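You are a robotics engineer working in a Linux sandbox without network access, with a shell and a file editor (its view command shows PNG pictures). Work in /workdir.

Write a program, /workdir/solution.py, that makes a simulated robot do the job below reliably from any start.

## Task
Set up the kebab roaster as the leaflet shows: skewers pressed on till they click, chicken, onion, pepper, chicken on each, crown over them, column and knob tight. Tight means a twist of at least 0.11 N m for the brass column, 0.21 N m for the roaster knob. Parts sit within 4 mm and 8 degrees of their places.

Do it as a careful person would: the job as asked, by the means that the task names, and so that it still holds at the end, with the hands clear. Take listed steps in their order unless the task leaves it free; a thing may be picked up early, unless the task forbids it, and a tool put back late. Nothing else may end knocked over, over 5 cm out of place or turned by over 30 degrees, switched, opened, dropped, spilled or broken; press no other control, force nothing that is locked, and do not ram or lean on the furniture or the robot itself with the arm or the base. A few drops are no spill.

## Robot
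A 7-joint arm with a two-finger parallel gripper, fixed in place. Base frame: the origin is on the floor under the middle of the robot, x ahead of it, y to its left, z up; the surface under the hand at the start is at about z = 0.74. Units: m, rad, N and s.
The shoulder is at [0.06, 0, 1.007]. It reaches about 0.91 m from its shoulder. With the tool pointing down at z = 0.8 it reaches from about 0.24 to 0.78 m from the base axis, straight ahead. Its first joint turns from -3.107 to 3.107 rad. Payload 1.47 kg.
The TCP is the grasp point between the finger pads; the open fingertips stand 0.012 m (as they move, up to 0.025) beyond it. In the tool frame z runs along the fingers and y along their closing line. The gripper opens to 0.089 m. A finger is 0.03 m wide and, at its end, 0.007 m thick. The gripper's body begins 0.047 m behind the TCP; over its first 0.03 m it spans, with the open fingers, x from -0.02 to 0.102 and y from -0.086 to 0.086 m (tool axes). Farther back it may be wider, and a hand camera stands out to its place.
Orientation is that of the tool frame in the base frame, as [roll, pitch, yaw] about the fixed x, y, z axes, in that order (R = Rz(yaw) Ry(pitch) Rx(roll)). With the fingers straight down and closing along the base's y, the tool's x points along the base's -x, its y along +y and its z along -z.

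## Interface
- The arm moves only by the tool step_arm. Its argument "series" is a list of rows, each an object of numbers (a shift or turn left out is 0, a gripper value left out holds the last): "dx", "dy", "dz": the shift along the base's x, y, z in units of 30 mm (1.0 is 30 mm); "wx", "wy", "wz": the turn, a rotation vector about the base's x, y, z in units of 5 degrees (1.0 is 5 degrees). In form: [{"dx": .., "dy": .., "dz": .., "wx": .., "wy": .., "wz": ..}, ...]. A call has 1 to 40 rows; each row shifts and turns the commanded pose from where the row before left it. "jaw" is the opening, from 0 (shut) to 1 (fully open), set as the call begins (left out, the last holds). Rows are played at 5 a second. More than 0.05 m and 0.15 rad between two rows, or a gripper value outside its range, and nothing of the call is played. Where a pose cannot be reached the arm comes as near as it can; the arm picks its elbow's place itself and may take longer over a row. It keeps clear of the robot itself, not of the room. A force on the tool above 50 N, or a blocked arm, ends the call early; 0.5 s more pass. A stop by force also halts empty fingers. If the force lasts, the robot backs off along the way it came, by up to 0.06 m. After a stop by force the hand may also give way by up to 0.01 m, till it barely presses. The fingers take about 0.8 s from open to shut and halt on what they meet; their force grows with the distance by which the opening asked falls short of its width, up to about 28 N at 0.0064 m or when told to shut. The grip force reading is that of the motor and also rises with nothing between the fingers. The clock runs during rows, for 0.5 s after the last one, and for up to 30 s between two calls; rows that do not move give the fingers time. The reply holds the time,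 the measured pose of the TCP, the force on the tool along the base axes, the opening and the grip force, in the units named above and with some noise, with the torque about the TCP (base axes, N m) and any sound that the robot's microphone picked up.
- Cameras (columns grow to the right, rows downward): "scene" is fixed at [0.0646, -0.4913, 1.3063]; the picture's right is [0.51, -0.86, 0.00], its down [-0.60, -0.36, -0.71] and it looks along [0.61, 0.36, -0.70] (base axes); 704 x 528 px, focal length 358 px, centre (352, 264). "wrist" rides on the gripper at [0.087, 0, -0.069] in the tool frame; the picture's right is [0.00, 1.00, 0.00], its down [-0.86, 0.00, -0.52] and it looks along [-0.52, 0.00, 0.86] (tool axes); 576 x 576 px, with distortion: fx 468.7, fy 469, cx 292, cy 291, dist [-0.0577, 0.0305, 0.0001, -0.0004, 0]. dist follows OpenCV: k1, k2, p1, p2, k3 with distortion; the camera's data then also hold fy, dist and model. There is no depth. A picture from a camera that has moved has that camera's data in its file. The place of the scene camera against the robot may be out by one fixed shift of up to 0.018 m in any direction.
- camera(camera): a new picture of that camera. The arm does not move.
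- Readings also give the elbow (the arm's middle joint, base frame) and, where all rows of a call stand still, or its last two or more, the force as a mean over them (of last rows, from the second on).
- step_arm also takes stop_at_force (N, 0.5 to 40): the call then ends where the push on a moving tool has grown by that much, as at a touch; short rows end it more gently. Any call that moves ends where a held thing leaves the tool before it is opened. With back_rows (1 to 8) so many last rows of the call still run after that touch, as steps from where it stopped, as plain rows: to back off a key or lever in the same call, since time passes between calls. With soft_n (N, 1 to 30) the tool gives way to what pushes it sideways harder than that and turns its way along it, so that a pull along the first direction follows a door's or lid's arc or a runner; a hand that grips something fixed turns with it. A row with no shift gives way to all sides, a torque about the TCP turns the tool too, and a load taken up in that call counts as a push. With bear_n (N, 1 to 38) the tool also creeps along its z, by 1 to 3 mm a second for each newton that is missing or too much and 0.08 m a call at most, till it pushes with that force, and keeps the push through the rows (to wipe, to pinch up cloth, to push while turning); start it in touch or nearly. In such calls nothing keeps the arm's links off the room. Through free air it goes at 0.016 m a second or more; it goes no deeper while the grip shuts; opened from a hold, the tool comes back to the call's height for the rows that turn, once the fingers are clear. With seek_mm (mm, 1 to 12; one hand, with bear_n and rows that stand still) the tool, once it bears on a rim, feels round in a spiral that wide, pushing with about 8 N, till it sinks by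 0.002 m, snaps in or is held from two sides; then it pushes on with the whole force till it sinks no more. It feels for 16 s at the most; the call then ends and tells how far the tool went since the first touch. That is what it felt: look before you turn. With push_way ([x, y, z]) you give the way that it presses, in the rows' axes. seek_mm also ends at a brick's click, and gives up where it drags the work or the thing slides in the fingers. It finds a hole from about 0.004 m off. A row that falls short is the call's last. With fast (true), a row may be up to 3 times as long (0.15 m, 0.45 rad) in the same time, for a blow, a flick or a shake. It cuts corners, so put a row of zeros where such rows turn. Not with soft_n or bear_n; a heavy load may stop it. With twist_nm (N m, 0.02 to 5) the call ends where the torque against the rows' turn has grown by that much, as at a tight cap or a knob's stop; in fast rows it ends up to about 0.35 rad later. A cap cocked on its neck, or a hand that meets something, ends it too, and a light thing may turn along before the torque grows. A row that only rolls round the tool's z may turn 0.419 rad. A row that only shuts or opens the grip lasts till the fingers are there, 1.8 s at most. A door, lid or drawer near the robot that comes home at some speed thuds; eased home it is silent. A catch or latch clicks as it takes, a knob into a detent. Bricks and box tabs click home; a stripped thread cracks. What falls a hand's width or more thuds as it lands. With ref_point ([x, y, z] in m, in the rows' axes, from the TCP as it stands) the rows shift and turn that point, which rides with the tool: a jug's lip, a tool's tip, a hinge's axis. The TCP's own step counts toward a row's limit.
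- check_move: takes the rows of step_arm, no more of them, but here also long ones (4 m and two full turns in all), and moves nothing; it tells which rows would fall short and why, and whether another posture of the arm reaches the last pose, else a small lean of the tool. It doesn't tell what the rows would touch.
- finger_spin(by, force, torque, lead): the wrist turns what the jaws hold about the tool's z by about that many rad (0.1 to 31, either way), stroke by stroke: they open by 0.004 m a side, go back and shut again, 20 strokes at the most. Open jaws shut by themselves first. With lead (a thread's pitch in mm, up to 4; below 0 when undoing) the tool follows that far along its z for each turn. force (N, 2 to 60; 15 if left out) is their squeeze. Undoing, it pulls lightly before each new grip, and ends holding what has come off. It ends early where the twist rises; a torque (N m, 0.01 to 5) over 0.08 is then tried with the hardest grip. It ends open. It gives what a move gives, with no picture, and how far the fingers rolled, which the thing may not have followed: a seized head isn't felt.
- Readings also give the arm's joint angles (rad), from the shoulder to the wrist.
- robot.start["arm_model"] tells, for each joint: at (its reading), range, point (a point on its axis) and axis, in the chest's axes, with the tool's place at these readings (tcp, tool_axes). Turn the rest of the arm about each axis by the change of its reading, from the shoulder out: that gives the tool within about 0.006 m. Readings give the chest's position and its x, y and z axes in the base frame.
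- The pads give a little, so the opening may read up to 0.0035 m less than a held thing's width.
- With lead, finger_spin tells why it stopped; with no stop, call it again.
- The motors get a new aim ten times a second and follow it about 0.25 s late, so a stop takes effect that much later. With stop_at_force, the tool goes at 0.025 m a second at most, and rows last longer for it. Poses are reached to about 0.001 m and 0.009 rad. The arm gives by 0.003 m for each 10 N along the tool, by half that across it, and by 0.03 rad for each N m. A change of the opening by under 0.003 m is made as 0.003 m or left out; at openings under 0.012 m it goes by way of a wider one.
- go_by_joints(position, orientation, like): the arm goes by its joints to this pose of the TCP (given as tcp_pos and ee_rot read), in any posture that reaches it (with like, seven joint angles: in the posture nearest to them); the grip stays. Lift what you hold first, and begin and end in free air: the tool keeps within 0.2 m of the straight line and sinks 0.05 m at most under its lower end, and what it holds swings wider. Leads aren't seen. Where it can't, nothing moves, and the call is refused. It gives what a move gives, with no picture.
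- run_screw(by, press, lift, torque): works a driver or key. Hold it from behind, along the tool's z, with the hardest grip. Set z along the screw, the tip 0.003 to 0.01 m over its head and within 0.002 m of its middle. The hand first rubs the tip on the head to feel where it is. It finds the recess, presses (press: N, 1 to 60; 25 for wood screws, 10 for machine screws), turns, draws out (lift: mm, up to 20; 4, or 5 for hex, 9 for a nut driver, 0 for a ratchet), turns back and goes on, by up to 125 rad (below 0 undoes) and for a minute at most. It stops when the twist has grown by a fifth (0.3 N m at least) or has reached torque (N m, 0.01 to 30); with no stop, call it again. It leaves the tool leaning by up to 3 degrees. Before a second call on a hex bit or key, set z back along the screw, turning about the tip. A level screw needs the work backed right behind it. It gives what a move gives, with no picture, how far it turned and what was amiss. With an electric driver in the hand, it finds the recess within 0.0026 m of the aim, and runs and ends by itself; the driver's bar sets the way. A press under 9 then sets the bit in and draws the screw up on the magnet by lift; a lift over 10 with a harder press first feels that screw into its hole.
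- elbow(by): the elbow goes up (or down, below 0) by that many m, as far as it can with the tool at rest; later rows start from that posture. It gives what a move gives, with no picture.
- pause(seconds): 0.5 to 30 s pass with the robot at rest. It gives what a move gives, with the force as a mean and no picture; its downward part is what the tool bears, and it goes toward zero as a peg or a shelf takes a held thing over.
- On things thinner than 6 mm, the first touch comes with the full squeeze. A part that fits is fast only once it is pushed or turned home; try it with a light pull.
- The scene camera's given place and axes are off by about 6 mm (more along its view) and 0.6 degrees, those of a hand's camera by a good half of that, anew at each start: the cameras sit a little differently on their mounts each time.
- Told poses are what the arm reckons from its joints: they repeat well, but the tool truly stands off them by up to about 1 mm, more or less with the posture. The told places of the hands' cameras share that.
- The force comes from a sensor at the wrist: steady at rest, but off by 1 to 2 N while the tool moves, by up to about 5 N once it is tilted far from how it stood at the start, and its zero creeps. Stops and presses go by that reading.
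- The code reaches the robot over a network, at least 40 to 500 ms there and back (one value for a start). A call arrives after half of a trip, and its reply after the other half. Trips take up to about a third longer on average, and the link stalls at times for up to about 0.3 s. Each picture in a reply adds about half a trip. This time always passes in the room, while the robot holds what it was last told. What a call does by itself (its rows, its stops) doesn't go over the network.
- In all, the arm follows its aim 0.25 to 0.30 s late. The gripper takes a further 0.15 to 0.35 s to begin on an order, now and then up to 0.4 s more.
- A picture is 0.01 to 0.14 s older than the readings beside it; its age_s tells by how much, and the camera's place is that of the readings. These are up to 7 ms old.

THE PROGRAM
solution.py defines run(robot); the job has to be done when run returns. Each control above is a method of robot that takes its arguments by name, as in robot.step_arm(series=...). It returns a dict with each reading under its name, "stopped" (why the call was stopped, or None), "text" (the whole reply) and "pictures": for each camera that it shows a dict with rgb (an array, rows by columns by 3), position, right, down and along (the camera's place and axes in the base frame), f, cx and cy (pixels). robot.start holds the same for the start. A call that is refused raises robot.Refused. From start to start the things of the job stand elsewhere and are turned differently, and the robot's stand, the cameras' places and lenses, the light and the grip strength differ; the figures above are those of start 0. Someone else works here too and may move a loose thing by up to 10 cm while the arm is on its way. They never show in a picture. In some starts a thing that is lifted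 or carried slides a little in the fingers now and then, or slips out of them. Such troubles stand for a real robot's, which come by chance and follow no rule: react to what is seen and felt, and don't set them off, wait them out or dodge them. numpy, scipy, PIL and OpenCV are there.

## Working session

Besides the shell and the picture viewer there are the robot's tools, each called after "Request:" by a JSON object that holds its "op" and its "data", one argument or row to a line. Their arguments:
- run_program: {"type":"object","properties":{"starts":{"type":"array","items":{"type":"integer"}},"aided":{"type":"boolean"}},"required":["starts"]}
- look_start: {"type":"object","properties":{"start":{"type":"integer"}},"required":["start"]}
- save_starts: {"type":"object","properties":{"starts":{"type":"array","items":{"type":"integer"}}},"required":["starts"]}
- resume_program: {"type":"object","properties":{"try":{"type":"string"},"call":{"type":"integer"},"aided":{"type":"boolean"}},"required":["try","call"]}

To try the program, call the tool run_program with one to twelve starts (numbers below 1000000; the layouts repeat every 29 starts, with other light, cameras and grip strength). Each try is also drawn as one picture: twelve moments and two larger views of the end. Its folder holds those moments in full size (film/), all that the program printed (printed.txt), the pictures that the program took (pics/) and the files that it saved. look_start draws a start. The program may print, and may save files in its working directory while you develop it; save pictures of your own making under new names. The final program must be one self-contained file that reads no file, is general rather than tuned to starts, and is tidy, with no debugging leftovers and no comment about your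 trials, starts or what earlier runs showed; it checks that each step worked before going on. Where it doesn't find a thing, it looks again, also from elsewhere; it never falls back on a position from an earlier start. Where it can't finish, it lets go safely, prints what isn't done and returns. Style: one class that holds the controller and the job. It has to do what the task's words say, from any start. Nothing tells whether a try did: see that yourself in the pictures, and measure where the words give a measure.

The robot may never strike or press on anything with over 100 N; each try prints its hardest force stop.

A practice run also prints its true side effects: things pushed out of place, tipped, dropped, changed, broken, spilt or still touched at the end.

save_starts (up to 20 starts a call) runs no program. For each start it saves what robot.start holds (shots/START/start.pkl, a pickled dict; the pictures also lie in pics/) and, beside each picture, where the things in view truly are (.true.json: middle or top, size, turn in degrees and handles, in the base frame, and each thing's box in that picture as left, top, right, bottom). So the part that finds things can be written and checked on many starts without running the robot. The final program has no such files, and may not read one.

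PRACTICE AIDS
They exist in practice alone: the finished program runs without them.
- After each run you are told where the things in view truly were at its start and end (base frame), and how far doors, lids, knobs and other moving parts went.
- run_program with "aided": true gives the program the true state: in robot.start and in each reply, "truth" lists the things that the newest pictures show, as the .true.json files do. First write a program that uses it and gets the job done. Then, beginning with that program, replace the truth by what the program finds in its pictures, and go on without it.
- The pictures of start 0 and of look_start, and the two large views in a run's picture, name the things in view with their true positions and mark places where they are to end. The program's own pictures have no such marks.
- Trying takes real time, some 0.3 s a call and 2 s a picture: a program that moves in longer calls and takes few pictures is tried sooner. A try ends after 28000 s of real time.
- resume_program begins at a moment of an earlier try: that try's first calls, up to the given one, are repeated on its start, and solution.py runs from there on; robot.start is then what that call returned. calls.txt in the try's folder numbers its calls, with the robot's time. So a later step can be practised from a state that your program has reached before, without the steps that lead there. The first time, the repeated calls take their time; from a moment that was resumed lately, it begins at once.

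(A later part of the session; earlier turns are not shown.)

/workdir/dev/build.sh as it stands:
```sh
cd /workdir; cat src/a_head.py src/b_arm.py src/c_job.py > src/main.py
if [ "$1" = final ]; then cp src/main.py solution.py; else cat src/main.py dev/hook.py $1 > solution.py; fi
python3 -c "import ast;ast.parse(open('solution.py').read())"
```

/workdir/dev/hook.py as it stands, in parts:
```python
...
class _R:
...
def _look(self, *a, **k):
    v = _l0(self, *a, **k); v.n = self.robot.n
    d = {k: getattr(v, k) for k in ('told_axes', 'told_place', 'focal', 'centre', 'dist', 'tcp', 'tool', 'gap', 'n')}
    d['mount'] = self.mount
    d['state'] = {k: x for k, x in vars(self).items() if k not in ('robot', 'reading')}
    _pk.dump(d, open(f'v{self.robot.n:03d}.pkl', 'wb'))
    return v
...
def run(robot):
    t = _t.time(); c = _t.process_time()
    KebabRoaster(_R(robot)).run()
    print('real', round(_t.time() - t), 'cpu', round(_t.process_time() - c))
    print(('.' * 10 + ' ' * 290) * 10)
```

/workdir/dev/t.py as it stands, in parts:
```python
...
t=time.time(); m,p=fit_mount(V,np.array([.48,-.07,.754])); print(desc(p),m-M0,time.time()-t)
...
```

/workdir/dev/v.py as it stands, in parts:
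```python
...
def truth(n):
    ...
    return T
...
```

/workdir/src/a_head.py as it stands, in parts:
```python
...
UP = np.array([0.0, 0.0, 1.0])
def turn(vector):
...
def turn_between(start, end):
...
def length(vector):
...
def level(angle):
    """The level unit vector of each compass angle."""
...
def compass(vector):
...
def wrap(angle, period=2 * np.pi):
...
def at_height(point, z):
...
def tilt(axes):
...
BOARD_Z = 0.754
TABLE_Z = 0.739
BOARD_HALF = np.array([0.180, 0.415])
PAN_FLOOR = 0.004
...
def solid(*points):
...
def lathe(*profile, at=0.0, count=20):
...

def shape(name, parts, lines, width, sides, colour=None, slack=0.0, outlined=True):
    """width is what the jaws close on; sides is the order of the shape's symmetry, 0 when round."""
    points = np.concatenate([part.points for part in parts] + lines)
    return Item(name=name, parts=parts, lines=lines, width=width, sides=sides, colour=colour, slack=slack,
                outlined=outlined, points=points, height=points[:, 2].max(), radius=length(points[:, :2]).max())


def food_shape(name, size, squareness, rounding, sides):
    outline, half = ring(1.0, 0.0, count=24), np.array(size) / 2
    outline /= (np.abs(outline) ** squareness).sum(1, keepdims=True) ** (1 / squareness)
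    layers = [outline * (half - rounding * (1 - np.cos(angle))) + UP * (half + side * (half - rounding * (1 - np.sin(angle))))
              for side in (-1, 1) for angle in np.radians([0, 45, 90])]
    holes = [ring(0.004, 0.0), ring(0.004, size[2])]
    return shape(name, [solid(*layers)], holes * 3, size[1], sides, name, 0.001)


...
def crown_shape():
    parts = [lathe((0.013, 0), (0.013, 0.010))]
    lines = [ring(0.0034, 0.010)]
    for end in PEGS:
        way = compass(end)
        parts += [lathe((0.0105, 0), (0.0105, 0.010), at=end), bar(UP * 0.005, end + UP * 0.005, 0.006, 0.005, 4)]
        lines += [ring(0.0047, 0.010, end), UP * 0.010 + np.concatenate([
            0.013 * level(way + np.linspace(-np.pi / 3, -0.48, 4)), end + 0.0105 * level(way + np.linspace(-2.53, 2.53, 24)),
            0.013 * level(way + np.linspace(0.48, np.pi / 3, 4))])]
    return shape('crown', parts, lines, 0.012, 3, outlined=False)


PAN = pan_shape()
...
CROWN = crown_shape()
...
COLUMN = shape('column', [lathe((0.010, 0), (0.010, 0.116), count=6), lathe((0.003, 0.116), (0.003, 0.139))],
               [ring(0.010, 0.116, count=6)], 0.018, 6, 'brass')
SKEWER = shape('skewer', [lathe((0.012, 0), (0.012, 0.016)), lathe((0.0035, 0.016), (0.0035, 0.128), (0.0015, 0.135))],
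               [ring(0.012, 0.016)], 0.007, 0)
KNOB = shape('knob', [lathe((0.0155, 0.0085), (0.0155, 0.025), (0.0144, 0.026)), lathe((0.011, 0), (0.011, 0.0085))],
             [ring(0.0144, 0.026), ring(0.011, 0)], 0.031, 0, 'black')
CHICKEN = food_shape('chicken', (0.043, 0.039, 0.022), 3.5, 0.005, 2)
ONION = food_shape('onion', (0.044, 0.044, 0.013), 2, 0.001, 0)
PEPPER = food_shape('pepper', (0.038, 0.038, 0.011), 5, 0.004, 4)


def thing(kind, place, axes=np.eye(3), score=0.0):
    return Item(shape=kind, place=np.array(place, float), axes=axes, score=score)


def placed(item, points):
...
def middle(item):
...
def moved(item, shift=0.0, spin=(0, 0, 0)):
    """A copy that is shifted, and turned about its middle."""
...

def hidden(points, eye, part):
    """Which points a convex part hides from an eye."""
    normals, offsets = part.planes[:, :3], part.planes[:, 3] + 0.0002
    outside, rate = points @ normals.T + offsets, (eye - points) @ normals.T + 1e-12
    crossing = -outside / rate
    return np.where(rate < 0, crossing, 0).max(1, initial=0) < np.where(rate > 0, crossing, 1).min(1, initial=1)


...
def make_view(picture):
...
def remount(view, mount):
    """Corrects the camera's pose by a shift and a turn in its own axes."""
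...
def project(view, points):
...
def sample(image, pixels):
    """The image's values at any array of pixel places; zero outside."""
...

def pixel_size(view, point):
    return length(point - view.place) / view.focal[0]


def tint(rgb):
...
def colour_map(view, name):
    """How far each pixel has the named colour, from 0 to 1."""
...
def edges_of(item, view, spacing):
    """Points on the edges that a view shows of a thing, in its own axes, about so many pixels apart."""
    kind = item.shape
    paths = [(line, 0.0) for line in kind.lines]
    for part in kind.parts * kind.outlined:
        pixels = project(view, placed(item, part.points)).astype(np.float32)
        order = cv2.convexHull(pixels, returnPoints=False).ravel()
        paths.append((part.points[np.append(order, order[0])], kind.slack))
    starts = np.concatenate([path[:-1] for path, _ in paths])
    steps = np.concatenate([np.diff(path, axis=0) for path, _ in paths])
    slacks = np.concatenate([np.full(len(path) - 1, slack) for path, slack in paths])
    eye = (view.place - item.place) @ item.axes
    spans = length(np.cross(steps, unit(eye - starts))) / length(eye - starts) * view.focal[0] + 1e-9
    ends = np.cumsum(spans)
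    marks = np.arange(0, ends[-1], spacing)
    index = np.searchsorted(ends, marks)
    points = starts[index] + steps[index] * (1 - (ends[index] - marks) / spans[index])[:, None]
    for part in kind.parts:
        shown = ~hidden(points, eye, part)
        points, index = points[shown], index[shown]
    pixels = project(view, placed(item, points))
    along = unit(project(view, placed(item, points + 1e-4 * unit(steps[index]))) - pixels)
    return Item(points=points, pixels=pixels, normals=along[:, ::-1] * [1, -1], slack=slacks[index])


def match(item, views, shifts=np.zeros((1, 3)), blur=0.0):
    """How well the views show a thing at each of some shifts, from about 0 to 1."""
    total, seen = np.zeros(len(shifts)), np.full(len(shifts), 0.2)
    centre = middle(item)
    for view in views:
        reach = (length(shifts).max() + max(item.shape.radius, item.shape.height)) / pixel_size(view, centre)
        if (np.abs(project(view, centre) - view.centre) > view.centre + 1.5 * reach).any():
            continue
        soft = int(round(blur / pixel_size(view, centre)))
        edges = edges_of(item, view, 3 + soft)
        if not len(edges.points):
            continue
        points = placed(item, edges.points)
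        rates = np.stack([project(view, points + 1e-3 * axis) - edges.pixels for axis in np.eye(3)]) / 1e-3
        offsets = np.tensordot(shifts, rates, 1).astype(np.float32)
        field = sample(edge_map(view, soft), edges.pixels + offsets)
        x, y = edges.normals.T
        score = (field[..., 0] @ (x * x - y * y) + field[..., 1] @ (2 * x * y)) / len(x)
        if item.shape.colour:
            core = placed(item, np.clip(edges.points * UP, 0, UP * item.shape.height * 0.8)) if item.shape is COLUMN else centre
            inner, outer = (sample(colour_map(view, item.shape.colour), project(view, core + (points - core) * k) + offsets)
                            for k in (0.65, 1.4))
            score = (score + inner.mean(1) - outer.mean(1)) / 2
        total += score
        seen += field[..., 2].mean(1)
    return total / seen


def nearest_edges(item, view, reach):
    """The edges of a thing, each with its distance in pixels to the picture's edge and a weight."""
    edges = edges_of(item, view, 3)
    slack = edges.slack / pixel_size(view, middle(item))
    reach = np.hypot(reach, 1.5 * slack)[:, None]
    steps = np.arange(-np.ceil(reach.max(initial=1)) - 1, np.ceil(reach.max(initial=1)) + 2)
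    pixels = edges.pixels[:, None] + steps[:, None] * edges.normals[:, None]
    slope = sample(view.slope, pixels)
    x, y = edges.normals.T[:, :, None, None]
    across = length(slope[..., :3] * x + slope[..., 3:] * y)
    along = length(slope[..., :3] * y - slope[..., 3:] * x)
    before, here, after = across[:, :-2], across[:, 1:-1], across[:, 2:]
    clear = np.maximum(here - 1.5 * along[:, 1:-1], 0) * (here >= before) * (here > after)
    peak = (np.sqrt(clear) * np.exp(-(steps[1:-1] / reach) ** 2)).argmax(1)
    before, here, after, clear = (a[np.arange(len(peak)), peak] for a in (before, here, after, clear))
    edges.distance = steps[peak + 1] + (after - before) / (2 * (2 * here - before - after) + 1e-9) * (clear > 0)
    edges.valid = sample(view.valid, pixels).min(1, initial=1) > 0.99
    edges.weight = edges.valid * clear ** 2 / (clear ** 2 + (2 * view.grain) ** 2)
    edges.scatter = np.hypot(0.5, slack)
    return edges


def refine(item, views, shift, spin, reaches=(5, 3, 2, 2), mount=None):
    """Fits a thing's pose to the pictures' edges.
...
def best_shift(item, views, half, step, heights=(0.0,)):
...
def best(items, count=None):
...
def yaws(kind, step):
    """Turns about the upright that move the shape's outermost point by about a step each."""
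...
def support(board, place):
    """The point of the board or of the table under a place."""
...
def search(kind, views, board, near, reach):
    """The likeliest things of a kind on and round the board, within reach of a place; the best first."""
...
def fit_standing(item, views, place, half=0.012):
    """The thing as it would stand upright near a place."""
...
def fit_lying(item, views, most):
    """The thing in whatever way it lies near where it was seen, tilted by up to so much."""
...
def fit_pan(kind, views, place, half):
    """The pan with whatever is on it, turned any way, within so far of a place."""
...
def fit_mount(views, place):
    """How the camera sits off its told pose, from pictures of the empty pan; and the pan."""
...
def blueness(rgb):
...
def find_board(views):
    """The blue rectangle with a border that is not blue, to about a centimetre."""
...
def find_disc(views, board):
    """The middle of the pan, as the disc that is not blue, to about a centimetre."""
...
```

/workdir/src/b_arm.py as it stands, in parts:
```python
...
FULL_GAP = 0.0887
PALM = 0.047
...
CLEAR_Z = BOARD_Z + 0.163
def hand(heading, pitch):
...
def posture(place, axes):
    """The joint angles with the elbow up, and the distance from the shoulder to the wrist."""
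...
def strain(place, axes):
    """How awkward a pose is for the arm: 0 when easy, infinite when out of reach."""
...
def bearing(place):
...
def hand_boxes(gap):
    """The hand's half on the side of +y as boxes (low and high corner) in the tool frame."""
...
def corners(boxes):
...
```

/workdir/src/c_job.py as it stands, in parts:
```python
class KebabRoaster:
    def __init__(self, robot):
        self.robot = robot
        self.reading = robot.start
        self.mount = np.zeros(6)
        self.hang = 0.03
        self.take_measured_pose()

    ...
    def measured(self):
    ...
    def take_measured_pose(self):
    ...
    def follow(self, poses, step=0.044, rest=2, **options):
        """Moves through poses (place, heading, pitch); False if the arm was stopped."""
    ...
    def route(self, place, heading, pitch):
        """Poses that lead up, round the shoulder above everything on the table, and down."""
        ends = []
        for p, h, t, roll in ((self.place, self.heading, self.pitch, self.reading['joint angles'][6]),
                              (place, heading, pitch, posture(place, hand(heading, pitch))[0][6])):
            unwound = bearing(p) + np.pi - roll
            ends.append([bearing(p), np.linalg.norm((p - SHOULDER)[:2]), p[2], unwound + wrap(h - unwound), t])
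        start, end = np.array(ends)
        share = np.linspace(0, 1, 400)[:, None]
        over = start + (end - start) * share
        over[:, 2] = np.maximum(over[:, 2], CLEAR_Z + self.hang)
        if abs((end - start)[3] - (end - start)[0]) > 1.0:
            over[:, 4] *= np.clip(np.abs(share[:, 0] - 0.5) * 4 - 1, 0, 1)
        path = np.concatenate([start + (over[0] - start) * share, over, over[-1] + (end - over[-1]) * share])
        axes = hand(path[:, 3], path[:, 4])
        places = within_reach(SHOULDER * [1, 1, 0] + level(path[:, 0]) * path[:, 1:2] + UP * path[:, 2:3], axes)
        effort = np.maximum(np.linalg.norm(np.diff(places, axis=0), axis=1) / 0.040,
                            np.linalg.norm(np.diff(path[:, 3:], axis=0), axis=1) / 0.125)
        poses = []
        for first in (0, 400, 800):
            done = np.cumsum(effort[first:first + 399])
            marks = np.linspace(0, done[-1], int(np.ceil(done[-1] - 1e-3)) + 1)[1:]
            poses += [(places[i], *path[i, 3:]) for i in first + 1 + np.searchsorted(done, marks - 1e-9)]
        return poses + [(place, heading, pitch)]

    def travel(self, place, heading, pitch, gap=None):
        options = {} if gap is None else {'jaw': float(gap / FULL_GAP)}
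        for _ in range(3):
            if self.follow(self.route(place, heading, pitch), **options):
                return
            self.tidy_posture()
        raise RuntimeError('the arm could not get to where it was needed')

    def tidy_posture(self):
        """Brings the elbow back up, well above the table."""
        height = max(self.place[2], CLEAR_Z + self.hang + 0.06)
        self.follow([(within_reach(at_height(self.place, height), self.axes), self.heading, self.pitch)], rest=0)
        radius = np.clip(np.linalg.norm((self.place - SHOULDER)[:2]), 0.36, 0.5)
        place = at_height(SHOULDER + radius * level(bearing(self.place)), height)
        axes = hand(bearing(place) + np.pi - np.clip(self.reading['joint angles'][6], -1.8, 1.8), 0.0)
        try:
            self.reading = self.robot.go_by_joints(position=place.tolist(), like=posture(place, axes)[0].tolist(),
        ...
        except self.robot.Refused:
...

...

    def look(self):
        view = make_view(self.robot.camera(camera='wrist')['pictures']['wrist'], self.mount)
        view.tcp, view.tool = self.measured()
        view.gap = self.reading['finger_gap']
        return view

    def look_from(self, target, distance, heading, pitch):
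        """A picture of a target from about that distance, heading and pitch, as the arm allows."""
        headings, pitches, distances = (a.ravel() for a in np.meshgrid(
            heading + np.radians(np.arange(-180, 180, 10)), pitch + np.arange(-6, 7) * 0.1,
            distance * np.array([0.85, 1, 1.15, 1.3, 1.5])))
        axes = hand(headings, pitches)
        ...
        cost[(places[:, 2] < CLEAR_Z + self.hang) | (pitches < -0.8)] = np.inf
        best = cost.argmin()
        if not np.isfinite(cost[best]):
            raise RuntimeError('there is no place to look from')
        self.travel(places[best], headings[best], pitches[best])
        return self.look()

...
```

```bash
cd /workdir && python3 - <<'E'
s=open('src/a_head.py').read()
s=s.replace("(0.043, 0.039, 0.022), 3.5, 0.005, 2","(0.041, 0.0385, 0.022), 3.5, 0.0045, 2").replace("(0.044, 0.044, 0.013)","(0.0435, 0.0435, 0.013)").replace("(0.038, 0.038, 0.011), 5,","(0.0373, 0.0373, 0.011), 6,")
a=s.index('def shape('); b=s.index('def food_shape(')
s=s[:a]+'''def shape(name, parts, lines, width, sides, colour=None, slack=0.0, screens=()):
    """width is what the jaws close on, sides the order of the symmetry (0 when round), slack how far
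    the true outline strays from the model's; screens are further parts whose outlines are not used."""
    bodies = parts + list(screens)
    points = np.concatenate([body.points for body in bodies] + lines)
    return Item(name=name, parts=parts, bodies=bodies, lines=lines, width=width, sides=sides, colour=colour,
                slack=slack, points=points, height=points[:, 2].max(), radius=length(points[:, :2]).max(), cloud=None)


'''+s[b:]
s=s.replace("return shape('crown', parts, lines, 0.012, 3, outlined=False)","return shape('crown', [], lines, 0.012, 3, screens=parts)")
s=s.replace('''    paths = [(line, 0.0) for line in kind.lines]
    for part in kind.parts * kind.outlined:''','''    paths = list(kind.lines)
    for part in kind.parts:''').replace('''        paths.append((part.points[np.append(order, order[0])], kind.slack))
    starts = np.concatenate([path[:-1] for path, _ in paths])
    steps = np.concatenate([np.diff(path, axis=0) for path, _ in paths])
    slacks = np.concatenate([np.full(len(path) - 1, slack) for path, slack in paths])
''','''        paths.append(part.points[np.append(order, order[0])])
    starts = np.concatenate([path[:-1] for path in paths])
    steps = np.concatenate([np.diff(path, axis=0) for path in paths])
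''').replace('''    for part in kind.parts:
        shown = ~hidden(points, eye, part)''','''    for body in kind.bodies:
        shown = ~hidden(points, eye, body)''').replace("normals=along[:, ::-1] * [1, -1], slack=slacks[index])","normals=along[:, ::-1] * [1, -1],\n                outline=index >= sum(len(line) - 1 for line in kind.lines))")
s=s.replace("slack = edges.slack / pixel_size","slack = edges.outline * item.shape.slack / pixel_size")
a=s.index("        if item.shape.colour:\n"); b=s.index("        total += score")
s=s[:a]+'''        if item.shape.colour and edges.outline.any():
            rim = edges.points[edges.outline]
            inset = min(item.shape.radius, item.shape.height / 2)
            core = UP * np.clip(rim[:, 2:], inset, item.shape.height - inset)
            inner, outer = (sample(colour_map(view, item.shape.colour), offsets[:, edges.outline]
                                   + project(view, placed(item, core + (rim - core) * k))) for k in (0.7, 1.3))
            score = (score + inner.mean(1) - outer.mean(1)) / 2
'''+s[b:]
s=s.replace('''def hidden(points''','''def cloud(item):
    """Points a few millimetres apart that fill a thing."""
    kind = item.shape
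    if kind.cloud is None:
        points = [np.linspace(a, b, 2 + int(length(b - a) / 0.005)) for line in kind.lines for a, b in zip(line, line[1:])]
        for body in kind.bodies:
            for z in np.arange(body.points[:, 2].max(), body.points[:, 2].min(), -0.006):
                cut = np.minimum(body.points, [1, 1, z])
                points += [cut, (cut + at_height(cut.mean(0), z)) / 2]
        points = np.concatenate(points)
        kind.cloud = points[np.unique(np.round(points / 0.004), axis=0, return_index=True)[1]]
    return placed(item, kind.cloud)


def roaster_shape(mounted):
    """The pan with things on it, whose poses are in the pan's axes."""
    parts, lines, screens = list(PAN.parts), list(PAN.lines), []
    for item in mounted:
        kind = item.shape
        if kind in FOOD:
            screens.append(lathe((kind.radius + 0.002, 0), (kind.radius + 0.002, kind.height + 0.002), at=item.place))
        else:
            (parts if kind.parts else screens).extend(solid(placed(item, body.points)) for body in kind.bodies)
            lines += [placed(item, line) for line in kind.lines]
    return shape('pan', parts, lines, 0.0, 1, screens=screens)


def hidden(points''')
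s=s.replace("\n\n\ndef thing(","\nFOOD = (CHICKEN, ONION, PEPPER)\n\n\ndef thing(")
s=s.replace('''def pixel_size(''','''def masked(view, point_sets):
    """A copy of a view in which what lies behind some convex bodies does not count."""
    cover = np.zeros(view.valid.shape, np.uint8)
    for points in point_sets:
        cv2.fillConvexPoly(cover, cv2.convexHull(project(view, points).astype(np.int32)), 1)
    return Item(**{**vars(view), 'maps': {}, 'valid': view.valid * (1 - cv2.dilate(cover, np.ones((11, 11))))})


def pixel_size(''')
open('src/a_head.py','w').write(s)

s=open('src/b_arm.py').read()
s+='''

def clearance(place, axes, gap, points):
    """The least distance between the hand, on its way straight down to a pose, and some points."""
    points = points[length((points - place)[:, :2]) < 0.25]
    local = (np.concatenate([points, points - UP * 0.015]) - place) @ axes
    local[:, 1] = np.abs(local[:, 1])
    return min(length(np.maximum(np.maximum(low - local, local - high), 0)).min(initial=1) for low, high in hand_boxes(gap))


def grips(item):
    """The ways to take a thing, as points between the pads with a heading and a cost each."""
    kind, axis = item.shape, item.axes[:, 2]
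    if kind is CROWN:
        return [(placed(item, 0.49 * end + UP * 0.005), compass(item.axes @ end) + back, back)
                for end in PEGS for back in (0, np.pi)]
    point = placed(item, UP * {'column': 0.096, 'skewer': 0.078, 'knob': 0.019}.get(kind.name, kind.height / 2))
    if abs(axis[2]) < 0.98:
        return [(point, compass(axis) + back + off, 4 * abs(off)) for back in (0, np.pi) for off in np.arange(-3, 4) * 0.12]
    count = max(kind.sides, 4) if kind.sides else 36
    return [(point, compass(item.axes[:, 0]) + 2 * np.pi * i / count, 0.0) for i in range(count)]
'''
open('src/b_arm.py','w').write(s)

s=open('src/c_job.py').read()
s=s.replace('''        self.hang = 0.03
''','''        self.board_tint = np.zeros(2)
        self.board = self.pan = self.held = None
        self.loose, self.mounted = [], []
''').replace('CLEAR_Z + self.hang','self.clear_height()')
a=s.index('    def travel('); b=s.index('    def tidy_posture')
s=s[:a]+'''    def clear_height(self):
        hang = length(placed(self.held, self.held.shape.points) * [self.held.shape is not CROWN, 0, 1]).max() if self.held else 0
        return CLEAR_Z + max(hang, 0.03)

    def travel(self, place, heading, pitch, gap=None):
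        options = {} if gap is None else {'jaw': float(gap / FULL_GAP)}
        for attempt in range(3):
            if attempt or abs(self.reading['joint angles'][2]) > 0.7:
                self.tidy_posture()
            arrived = self.follow(self.route(place, heading, pitch), **options)
            self.check_hold()
            if arrived:
                return
        raise RuntimeError('the arm could not get to where it was needed')

    def check_hold(self):
        if self.held and self.reading['finger_gap'] < 0.5 * min(self.held.shape.width, self.held.shape.height):
            self.held = None
            raise RuntimeError('it slipped out of the fingers')

    def settle(self, place, heading, pitch):
        """Goes straight to a pose in free air, and trims it by the readings."""
        for _ in range(4):
            if not self.follow([(place, heading, pitch)], step=0.02):
                self.check_hold()
                raise RuntimeError('the arm was stopped')
            now, axes = self.measured()
            spin = turn_between(self.axes, axes)
            if length((now - place) * [1, 1, 0.6]) < 0.0004 and length(spin) < 0.004:
                return
            self.place, self.axes = place + 0.7 * (now - place), turn(0.7 * spin) @ self.axes

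    def rise(self, by, step=0.02, **options):
        return self.follow([(self.place + UP * by, self.heading, self.pitch)], step=step, **options)

    def lower(self, by, force, step=0.004):
        """Goes down until something pushes back; gives the way that was left."""
        goal = self.place[2] - by
        self.rise(-by, step, stop_at_force=force)
        return self.measured()[0][2] - goal

    def set_gap(self, gap):
        self.follow([], jaw=float(np.clip(gap / FULL_GAP, 0, 1)))

'''+s[b:]
a=s.index('    def look(self'); b=s.index('    def look_from')
s=s[:a]+'''    def look(self):
        view = remount(make_view(self.robot.camera(camera='wrist')['pictures']['wrist']), self.mount)
        view.board_tint = self.board_tint
        place, axes = self.measured()
        return masked(view, place + corners(hand_boxes(self.reading['finger_gap'])[:3]) @ axes.T)

    def past_load(self, view):
        """The view without what the held thing covers."""
        return masked(view, [placed(self.load(), body.points) for body in self.held.shape.bodies]) if self.held else view

'''+s[b:]
s=s.replace('''        best = cost.argmin()
        if not np.isfinite(cost[best]):''','''        i = cost.argmin()
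        if not np.isfinite(cost[i]):''')
a=s.index('        self.travel(places[best]')
s=s[:a]+'''        self.travel(places[i], headings[i], pitches[i], None if self.held else FULL_GAP)
        return self.past_load(self.look())

    def overview(self):
        away, left = compass(self.board.axes[:, 0]), self.board.axes[:, 1]
        sides = (-0.31, 0.0, 0.31)[::1 if (self.place - self.board.place) @ left < 0 else -1]
        return [self.look_from(self.board.place + side * left, 0.47, away + np.pi, -0.45) for side in sides]

    def survey(self):
        """Finds the board and the pan, gauges the hand camera on the pan, and finds the loose parts."""
        self.board = find_board([make_view(self.robot.start['pictures']['scene'])])
        self.tidy_posture()
        views = self.overview()
        place = find_disc(views, self.board)
        for side, pitch in ((0.8, 0.0), (1.9, 0.3), (np.pi, 0.0), (4.4, 0.3), (5.5, -0.2)):
            views.append(self.look_from(place, 0.28, bearing(place) + side, pitch))
        self.mount, self.pan = fit_mount(views, place)
        self.board = refine(find_board(views[:3]), views[:3], [0.02, 0.02, 0], [0, 0, 0.05], (14, 8, 4, 2))
        self.board_tint = np.median(np.concatenate([tint(v.rgb[blueness(v.rgb) > 0.08]) for v in views[:3]]), 0)
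        for view in views:
            view.board_tint = self.board_tint
        self.take_stock(views[:3])

    def take_stock(self, views):
        """Lists the parts that are still loose."""
        self.loose = []
        for kind, count in ((CROWN, 1), (COLUMN, 1), (PEPPER, 3), (CHICKEN, 6), (ONION, 3), (KNOB, 1), (SKEWER, 3)):
            count -= sum(item.shape is kind for item in self.mounted)
            if count:
                taken = np.concatenate([cloud(item) for item in self.loose + [self.pan]])
                found = search(kind, views, self.board, self.board.place, 0.6)
                self.loose += [item for item in found if length((taken - item.place)[:, :2]).min() > 0.010][:count]

    def examine(self, item):
        """A close look at a loose thing from two sides; gives its pose."""
        kind, centre = item.shape, middle(item)
        distance, side = 0.17 + max(kind.height, kind.radius), np.sign(self.reading['joint angles'][6]) or 1
        views = [self.look_from(centre, distance, bearing(centre) + np.pi + turn_by * side, 0.0) for turn_by in (-0.9, 0.9)]
        near = [other for other in search(kind, views, self.board, item.place, 0.08) if other.score > 0.3]
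        if not near:
            raise RuntimeError('it is not where it was seen')
        item = min(near, key=lambda other: length(middle(other) - centre) - 0.2 * other.score)
        standing = fit_standing(item, views, support(self.board, item.place))
        lying = fit_lying(item, views, {'knob': np.pi, 'crown': 0.22, 'column': 0, 'skewer': 0}.get(kind.name, 1.75))
        print('   standing', standing.place, standing.score, 'lying', lying.place, np.degrees(tilt(lying.axes)), lying.score)
        item = standing if standing.score > lying.score - 0.06 else lying
        if item.score < 0.3:
            raise RuntimeError('it is not where it was seen')
        return item

    # ---- handling

    def load(self):
        """The held thing in the base frame."""
        place, axes = self.measured()
        return thing(self.held.shape, place + axes @ self.held.place, axes @ self.held.axes, self.held.score)

    def hold(self, item):
        place, axes = self.measured()
        self.held = thing(item.shape, (item.place - place) @ axes, axes.T @ item.axes, item.score)

    def obstacles(self):
        across, up = np.meshgrid(np.arange(-0.6, 0.6, 0.015), np.arange(0, 0.4, 0.015))
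        leaflet = np.stack([0.245 + 0.56 * up, np.clip(across, -0.205, 0.24), up - 0.015], -1)
        wall = np.stack([across, 0.6 + 0 * up, up], -1)
        room = placed(self.board, np.concatenate([leaflet, wall]).reshape(-1, 3))
        return np.concatenate([room] + [cloud(item) for item in self.loose + [self.pan]])

    def choose(self, options, lift):
        """The best of some hand poses (cost, place, heading, pitch, gap) that the arm can take freely."""
        costs, places, headings, pitches, gaps = (np.array(column) for column in zip(*options))
        axes, points = hand(headings, pitches), self.obstacles()
        costs = costs + strain(places, axes) + strain(places + UP * lift, axes) + 0.05 * np.abs(posture(places, axes)[0][:, 6])
        least, choice = np.inf, None
        for i in np.argsort(costs):
            if costs[i] >= least:
                break
            free = clearance(places[i], axes[i], gaps[i], points)
            cost = costs[i] + 150 * max(0.010 - free, 0) if free > 0.001 else np.inf
            if cost < least:
                least, choice = cost, options[i][1:]
        if choice is None:
            raise RuntimeError('there is no room for the hand')
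        return choice

    def ground_gap(self, place, axes, gap):
        """How far the hand is above the board or the table."""
        points = place + corners(hand_boxes(gap)).reshape(-1, 3) @ axes.T
        beyond = (np.abs((points - self.board.place) @ self.board.axes)[:, :2] - BOARD_HALF).max(1)
        return (points[:, 2] - np.interp(beyond, [0.003, 0.012], [BOARD_Z, TABLE_Z])).min()

    def plan_grasp(self, item):
        kind, options = item.shape, []
        for point, heading, cost in grips(item):
            lean = np.arctan2(-item.axes[:, 2] @ level(heading), item.axes[2, 2])
            span = kind.width if kind not in FOOD else np.ptp(placed(item, kind.points) @ level(heading + np.pi / 2))
            for pitch in np.arange(-20, 15) * 0.05:
                axes = hand(heading, pitch)
                place = point - 0.012 * axes[:, 2]
                lift = max(0.002 - self.ground_gap(place, axes, span), 0)
                for room in (0.016, 0.008):
                    options.append((cost + 3 * abs(pitch - lean) + pitch ** 2 + 100 * lift + 40 * (0.016 - room),
                                    place + UP * lift, heading, pitch, span + room))
        return self.choose(options, 0.03)

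    def pick_up(self, item):
        place, heading, pitch, gap = self.plan_grasp(item)
        self.travel(place + UP * 0.03, heading, pitch, gap)
        again = refine(item, [self.look()], [0.001, 0.001, 0], 0)
        print('   again', again.place - item.place, again.score)
        if again.score < 0.5 * item.score:
            raise RuntimeError('it has been moved')
        place = place + again.place - item.place
        self.settle(place + UP * 0.03, heading, pitch)
        if self.lower(0.03, 8, 0.005) > 0.003:
            raise RuntimeError('the fingers met something')
        self.settle(place, heading, pitch)
        self.set_gap(0.0)
        self.hold(moved(again, self.axes[:, 1] * ((self.measured()[0] - middle(again)) @ self.axes[:, 1])))
        self.check_hold()
        self.watch_load(self.look())
        self.rise(0.03, 0.01)

    def watch_load(self, view):
        before = self.held
        self.hold(refine(self.load(), [view], 0.0005, 0.005, (12, 8, 5, 3, 2)))
        wide = refine(self.load(), [view], 0.004, 0.1, (12, 8, 5, 3, 2))
        print('   held', before.place, self.held.place, self.held.axes[:, 2], self.held.score, 'wide', (wide.place - self.load().place) @ self.axes, wide.axes[:, 2] @ self.axes, wide.score)

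    def fetch(self, kind):
        item = min((other for other in self.loose if other.shape is kind), key=lambda other: length(other.place - self.pan.place))
        self.loose = [other for other in self.loose if other is not item]
        self.pick_up(self.examine(item))

    def pose_for(self, seat, heading):
        """The hand pose that has the held thing upright on a seat."""
        axis = self.held.axes[:, 2]
        pitch = np.arctan2(-axis[0], -axis[2])
        return seat - hand(heading, pitch) @ self.held.place, heading, pitch

    def crown_heading(self, near):
        _, heading, pitch = self.pose_for(self.pan.place, near)
        return heading + wrap(compass(self.pan.axes @ PEGS[0]) - compass(hand(heading, pitch) @ self.held.axes @ PEGS[0]), 2 * np.pi / 3)

    def line_up(self, seat, top, depth):
        """Brings the held thing just over the top of the peg, rod or stud of a seat; both in the pan's axes."""
        kind = self.held.shape
        headings = [self.crown_heading(h) for h in (0, 2.1, 4.2)] if kind is CROWN else np.radians(np.arange(0, 360, 10))
        inward = compass(-self.pan.axes @ seat)
        poses = [self.pose_for(placed(self.pan, at_height(seat, top - depth)), heading) for heading in headings]
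        _, heading, pitch, _ = self.choose([(4 * length(seat[:2]) * abs(wrap(pose[1] - inward)), *pose, kind.width + 0.014)
                                            for pose in poses], depth + 0.04)
        self.travel(*self.pose_for(placed(self.pan, at_height(seat, top + 0.04)), heading))
        view = self.look()
        self.watch_load(view)
        pan = refine(self.pan, [self.past_load(view)], [0.001, 0.001, 0], [0, 0, 0.01])
        print('   pan', pan.place - self.pan.place, turn_between(self.pan.axes, pan.axes), pan.score, self.pan.score)
        self.pan = pan
        if kind is CROWN:
            heading = self.crown_heading(heading)
        self.settle(*self.pose_for(placed(self.pan, at_height(seat, top + 0.005)), heading))

    def let_go(self):
        self.held = None
        self.set_gap(self.reading['finger_gap'] + 0.014)

    def confirm(self, item, seat):
        """Looks at the roaster, and notes a thing as mounted if it is on its seat."""
        target = placed(self.pan, seat / 2 + UP * item.shape.height / 2)
        heading = compass(-self.pan.axes @ seat) + 0.3 if length(seat[:2]) else bearing(target) + np.pi
        view = self.look_from(target, 0.3, heading, 0.2)
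        pan = refine(self.pan, [view], [0.003, 0.003, 0], [0, 0, 0.05], (8, 5, 3, 2, 2))
        pan = best([pan, fit_pan(pan.shape, [view], pan.place, 0.025)])
        print('   pan', pan.place - self.pan.place, turn_between(self.pan.axes, pan.axes), pan.score, self.pan.score)
        self.pan = pan
        guess = best(best_shift(thing(item.shape, placed(self.pan, seat), axes), [view], 0, 0.002, np.arange(-2, 50) * 0.002)
                     for axes in yaws(item.shape, 0.003))
        found = refine(guess, [view], [0.0003, 0.0003, 0.003], [0, 0, 0.2])
        local = thing(item.shape, (found.place - self.pan.place) @ self.pan.axes, self.pan.axes.T @ found.axes)
        print('   CONFIRM', item.shape.name, local.place - seat, found.score)
        local.place = seat
        self.mounted.append(local)

    # ---- the steps

    def screw_on(self, seat, top, torque):
        self.line_up(seat, top, top - seat[2])
        left = self.lower(top + 0.005 - seat[2], 5, 0.002)
        print('   left', left)
        if left > top - seat[2] - 0.002:
            self.follow([], rest=5, bear_n=8, seek_mm=3)
            self.take_measured_pose()
        self.held = None
        for _ in range(4):
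            self.reading = self.robot.finger_spin(by=31, lead=1, torque=torque)
            if self.reading['stopped']:
                break
        self.take_measured_pose()

    def press_on(self, seat):
        self.line_up(seat, 0.019, 0.015)
        left = self.lower(0.020, 6, 0.002)
        print('   left', left)
        if left > 0.013:
            self.follow([], rest=5, bear_n=8, seek_mm=3)
            self.take_measured_pose()
        for _ in range(12):
            self.rise(-0.002)
            if 'heard' in self.reading or self.reading['ft_force'][2] > 38:
                break
        self.rise(self.measured()[0][2] - self.place[2] + 0.0003 * self.reading['ft_force'][2])
        self.rise(0.002)
        self.rise(-0.002)
        self.let_go()

    def thread(self, seat):
        depth = self.held.place[2] + PALM - 0.005
        self.line_up(seat, 0.139, depth)
        print('   left', self.lower(0.015, 6, 0.003))
        print('   left', self.lower(depth - 0.010, 12, 0.005))
        self.let_go()

    def lay_crown(self, seat):
        self.line_up(seat, 0.143, 0.023)
        left = self.lower(0.029, 4, 0.002)
        print('   left', left)
        if left > 0.004:
            self.look()
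            self.follow([], rest=5, bear_n=4, seek_mm=3)
            self.take_measured_pose()
        self.let_go()

    def run(self):
        self.survey()
        floor = UP * PAN_FLOOR
        steps = [(COLUMN, floor, lambda seat: self.screw_on(seat, 0.020, 0.16))]
        steps += [(SKEWER, peg + floor, self.press_on) for peg in PEGS]
        height = PAN_FLOOR + 0.016
        for kind in (CHICKEN, ONION, PEPPER, CHICKEN):
            steps += [(kind, peg + UP * height, self.thread) for peg in PEGS]
            height += kind.height
        steps += [(CROWN, UP * 0.120, self.lay_crown), (KNOB, UP * 0.130, lambda seat: self.screw_on(seat, 0.143, 0.28))]
        for kind, seat, mount in steps:
            print('STEP', kind.name, seat)
            self.fetch(kind)
            item = self.held
            mount(seat)
            self.confirm(item, seat)


def run(robot):
    KebabRoaster(robot).run()
'''
open('src/c_job.py','w').write(s)
s=open('dev/hook.py').read()
s=s.replace("('told_axes', 'told_place', 'focal', 'centre', 'dist', 'tcp', 'tool', 'gap', 'n')}","('told_axes', 'told_place', 'focal', 'centre', 'dist', 'n', 'board_tint')}\n    d['tcp'], d['tool'] = self.measured(); d['gap'] = self.reading['finger_gap']; d['valid'] = np.packbits(v.valid > 0)")
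s=s.replace("    d['state'] = {k: x for k, x in vars(self).items() if k not in ('robot', 'reading')}","    d['state'] = {k: _fz(x) for k, x in vars(self).items() if k not in ('robot', 'reading')}")
s=s.replace("_l0 = ","def _fz(x):\n    if isinstance(x, list): return [_fz(y) for y in x]\n    if isinstance(x, Item): return ('T', x.shape.name, x.place, x.axes, x.score) if hasattr(x, 'shape') else None\n    return x\n_l0 = ")
s=s.replace("    KebabRoaster(_R(robot)).run()\n","    try: KebabRoaster(_R(robot)).run()\n    except Exception: _tb.print_exc(file=_s.stdout)\n")
open('dev/hook.py','w').write(s)
E
sh dev/build.sh; python3 dev/t.py | cut -c1-130 | grep  "chicken\|knob"; cat dev/sh.sh; python3 - <<'E'
import sys; sys.path.insert(0,'/workdir/dev')
from v import *
for n in range(29):
    T=truth(n); print(n,[(t['name'][:2],t['tilt']) for t in T if t['tilt']>2],round(max(np.hypot(t['centre'][0]-.06,t['centre'][1]) for t in T),2),end='; ')
E
```

```text
knob 0.4 [0.61 0.41 0.37]
chicken 1.3 [0.8  0.79 0.77 0.75 0.7  0.47 0.3  0.29]
knob 0.4 [0.55 0.46 0.36]
chicken 1.4 [0.79 0.7  0.69 0.68 0.6  0.59 0.32 0.28]
chicken [0.4066 0.1965 0.754 ] yaw 9.5 tilt 0.0 s 0.82  | err [-0.4  0.5  0. ] yaw 10.0 tilt 0 0.3
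    chicken [0.4064 0.1963 0.7536] yaw 9.7 tilt 0.3 s 0.82  | err [-0.6  0.4 -0.4] yaw 10.0 tilt 0 2.1
chicken [0.3054 0.1432 0.754 ] yaw -0.9 tilt 0.0 s 0.80  | err [-0.6  0.2  0. ] yaw 177.0 tilt 0 0.2
    chicken [0.3042 0.1434 0.7536] yaw -1.3 tilt 2.6 s 0.81  | err [-1.4  0.2 -0.5] yaw 177.0 tilt 0 1.9
chicken [0.4569 0.1307 0.754 ] yaw 67.5 tilt 0.0 s 0.76  | err [-0.1  0.7  0. ] yaw -115.0 tilt 0 0.1
    chicken [0.456  0.1298 0.7534] yaw 65.1 tilt 2.6 s 0.79  | err [-0.6  0.1 -0.6] yaw -115.0 tilt 0 2.1
sed "s/'//g; s/tcp_pos: //; s/ee_rot: //; s/ft_force:/F/; s/mean force:/mF/; s/wrist_torque:/T/; s/finger_gap:/gap/; s/gripper_force:/gf/; s/clock: /t/; s/, /,/g; s/ | /|/g" $1
0 [('on', 27), ('ch', 90)] 0.6; 1 [('ch', 31)] 0.68; 2 [('on', 37), ('on', 23)] 0.76; 3 [('on', 25), ('ch', 28)] 0.79; 4 [('ch', 30), ('on', 25), ('ch', 40)] 0.75; 5 [('ch', 37), ('on', 28), ('ch', 29), ('on', 31)] 0.68; 6 [('on', 25), ('cr', 10)] 0.76; 7 [('on', 36), ('ch', 25), ('ch', 31)] 0.78; 8 [('cr', 10)] 0.79; 9 [('ch', 25)] 0.79; 10 [('ch', 36), ('on', 28), ('ch', 33)] 0.7; 11 [('on', 39), ('on', 26), ('ch', 35), ('on', 25)] 0.77; 12 [('ch', 34), ('ch', 29)] 0.69; 13 [('ch', 30)] 0.74; 14 [('on', 29), ('ch', 25), ('on', 33)] 0.74; 15 [('ch', 34), ('on', 25), ('ch', 29), ('ch', 31)] 0.74; 16 [('on', 40), ('ch', 31), ('cr', 10)] 0.67; 17 [('on', 32)] 0.76; 18 [('ch', 35), ('cr', 11)] 0.72; 19 [] 0.61; 20 [('on', 33), ('on', 37)] 0.76; 21 [] 0.78; 22 [('ch', 41), ('ch', 34), ('on', 36)] 0.71; 23 [('ch', 32), ('on', 36), ('ch', 34)] 0.66; 24 [('on', 26), ('on', 34), ('ch', 30)] 0.72; 25 [('on', 24), ('on', 30)] 0.8; 26 [('on', 26)] 0.62; 27 [('ch', 31), ('on', 29)] 0.66; 28 [('on', 22), ('ch', 34), ('cr', 11)] 0.73; 
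```

Request:
{"op": "run_program", "data": {
  "starts": [48]
}}

```text
start 48: the program ran to its end; ended at 1171 s after 529 calls; force stops 0; side effects: none; picture: runs/008_start48/film.png
truly, at the start (base frame, m): roaster pan middle [0.473, -0.033, 0.766], turned -88.0 degrees; chicken chunk middle [0.302, 0.046, 0.765], turned 133.0 degrees; onion round middle [0.627, 0.096, 0.76], turned 57.0 degrees; green pepper chunk middle [0.583, 0.175, 0.759], turned -88.0 degrees; chicken chunk middle [0.308, 0.143, 0.765], turned -120.0 degrees; chicken chunk middle [0.277, 0.302, 0.765], turned 14.0 degrees; onion round middle [0.398, 0.373, 0.76], turned 154.0 degrees; green pepper chunk middle [0.58, 0.253, 0.759], turned -88.0 degrees; chicken chunk middle [0.42, 0.249, 0.765], turned -88.0 degrees; chicken chunk middle [0.32, 0.372, 0.765], turned 18.0 degrees; onion round middle [0.497, 0.247, 0.76], turned -156.0 degrees; green pepper chunk middle [0.578, 0.331, 0.759], turned -88.0 degrees; chicken chunk middle [0.315, 0.214, 0.765], turned -70.0 degrees; three-armed crown middle [0.39, -0.403, 0.759], turned -107.0 degrees; upright skewer middle [0.354, -0.241, 0.821], turned -88.0 degrees; upright skewer middle [0.429, -0.239, 0.821], turned -88.0 degrees
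truly, at the end (base frame, m): roaster pan middle [0.468, -0.031, 0.766], turned -89.0 degrees; chicken chunk middle [0.397, -0.025, 0.77], turned -41.0 degrees; onion round middle [0.403, -0.032, 0.787], turned -90.0 degrees; green pepper chunk middle [0.404, -0.033, 0.799], turned 142.0 degrees; chicken chunk middle [0.483, -0.124, 0.779], turned 98.0 degrees; chicken chunk middle [0.507, -0.081, 0.781], turned -176.0 degrees; onion round middle [0.5, 0.024, 0.787], turned 165.0 degrees; green pepper chunk middle [0.495, -0.077, 0.764], turned -173.0 degrees; chicken chunk middle [0.494, 0.035, 0.77], turned -29.0 degrees; chicken chunk middle [0.501, 0.024, 0.816], turned -30.0 degrees; onion round middle [0.435, 0.024, 0.784], turned -59.0 degrees; green pepper chunk middle [0.499, 0.025, 0.799], turned -30.0 degrees; chicken chunk middle [0.405, -0.034, 0.816], turned 143.0 degrees; three-armed crown middle [0.476, -0.017, 0.881], turned -30.0 degrees; upright skewer middle [0.436, -0.088, 0.827], turned -170.0 degrees; upright skewer middle [0.435, 0.025, 0.827], turned 71.0 degrees
                                                                                                   ..........                                                                                                                                                                                                                                                                                                  ..........                                                                                                                                                                                                                                                                                                  ..........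                                                                                                                                                                                                                                                                                                  ..........                                                                                                                                                                                                                                                                                                  ..........                                                                                                                                                                                                                                                                                                  ..........                                                                                                                                                                                                                                                                                                  ..........                                                                                                                                                                                                                                                                                                  ..........
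```

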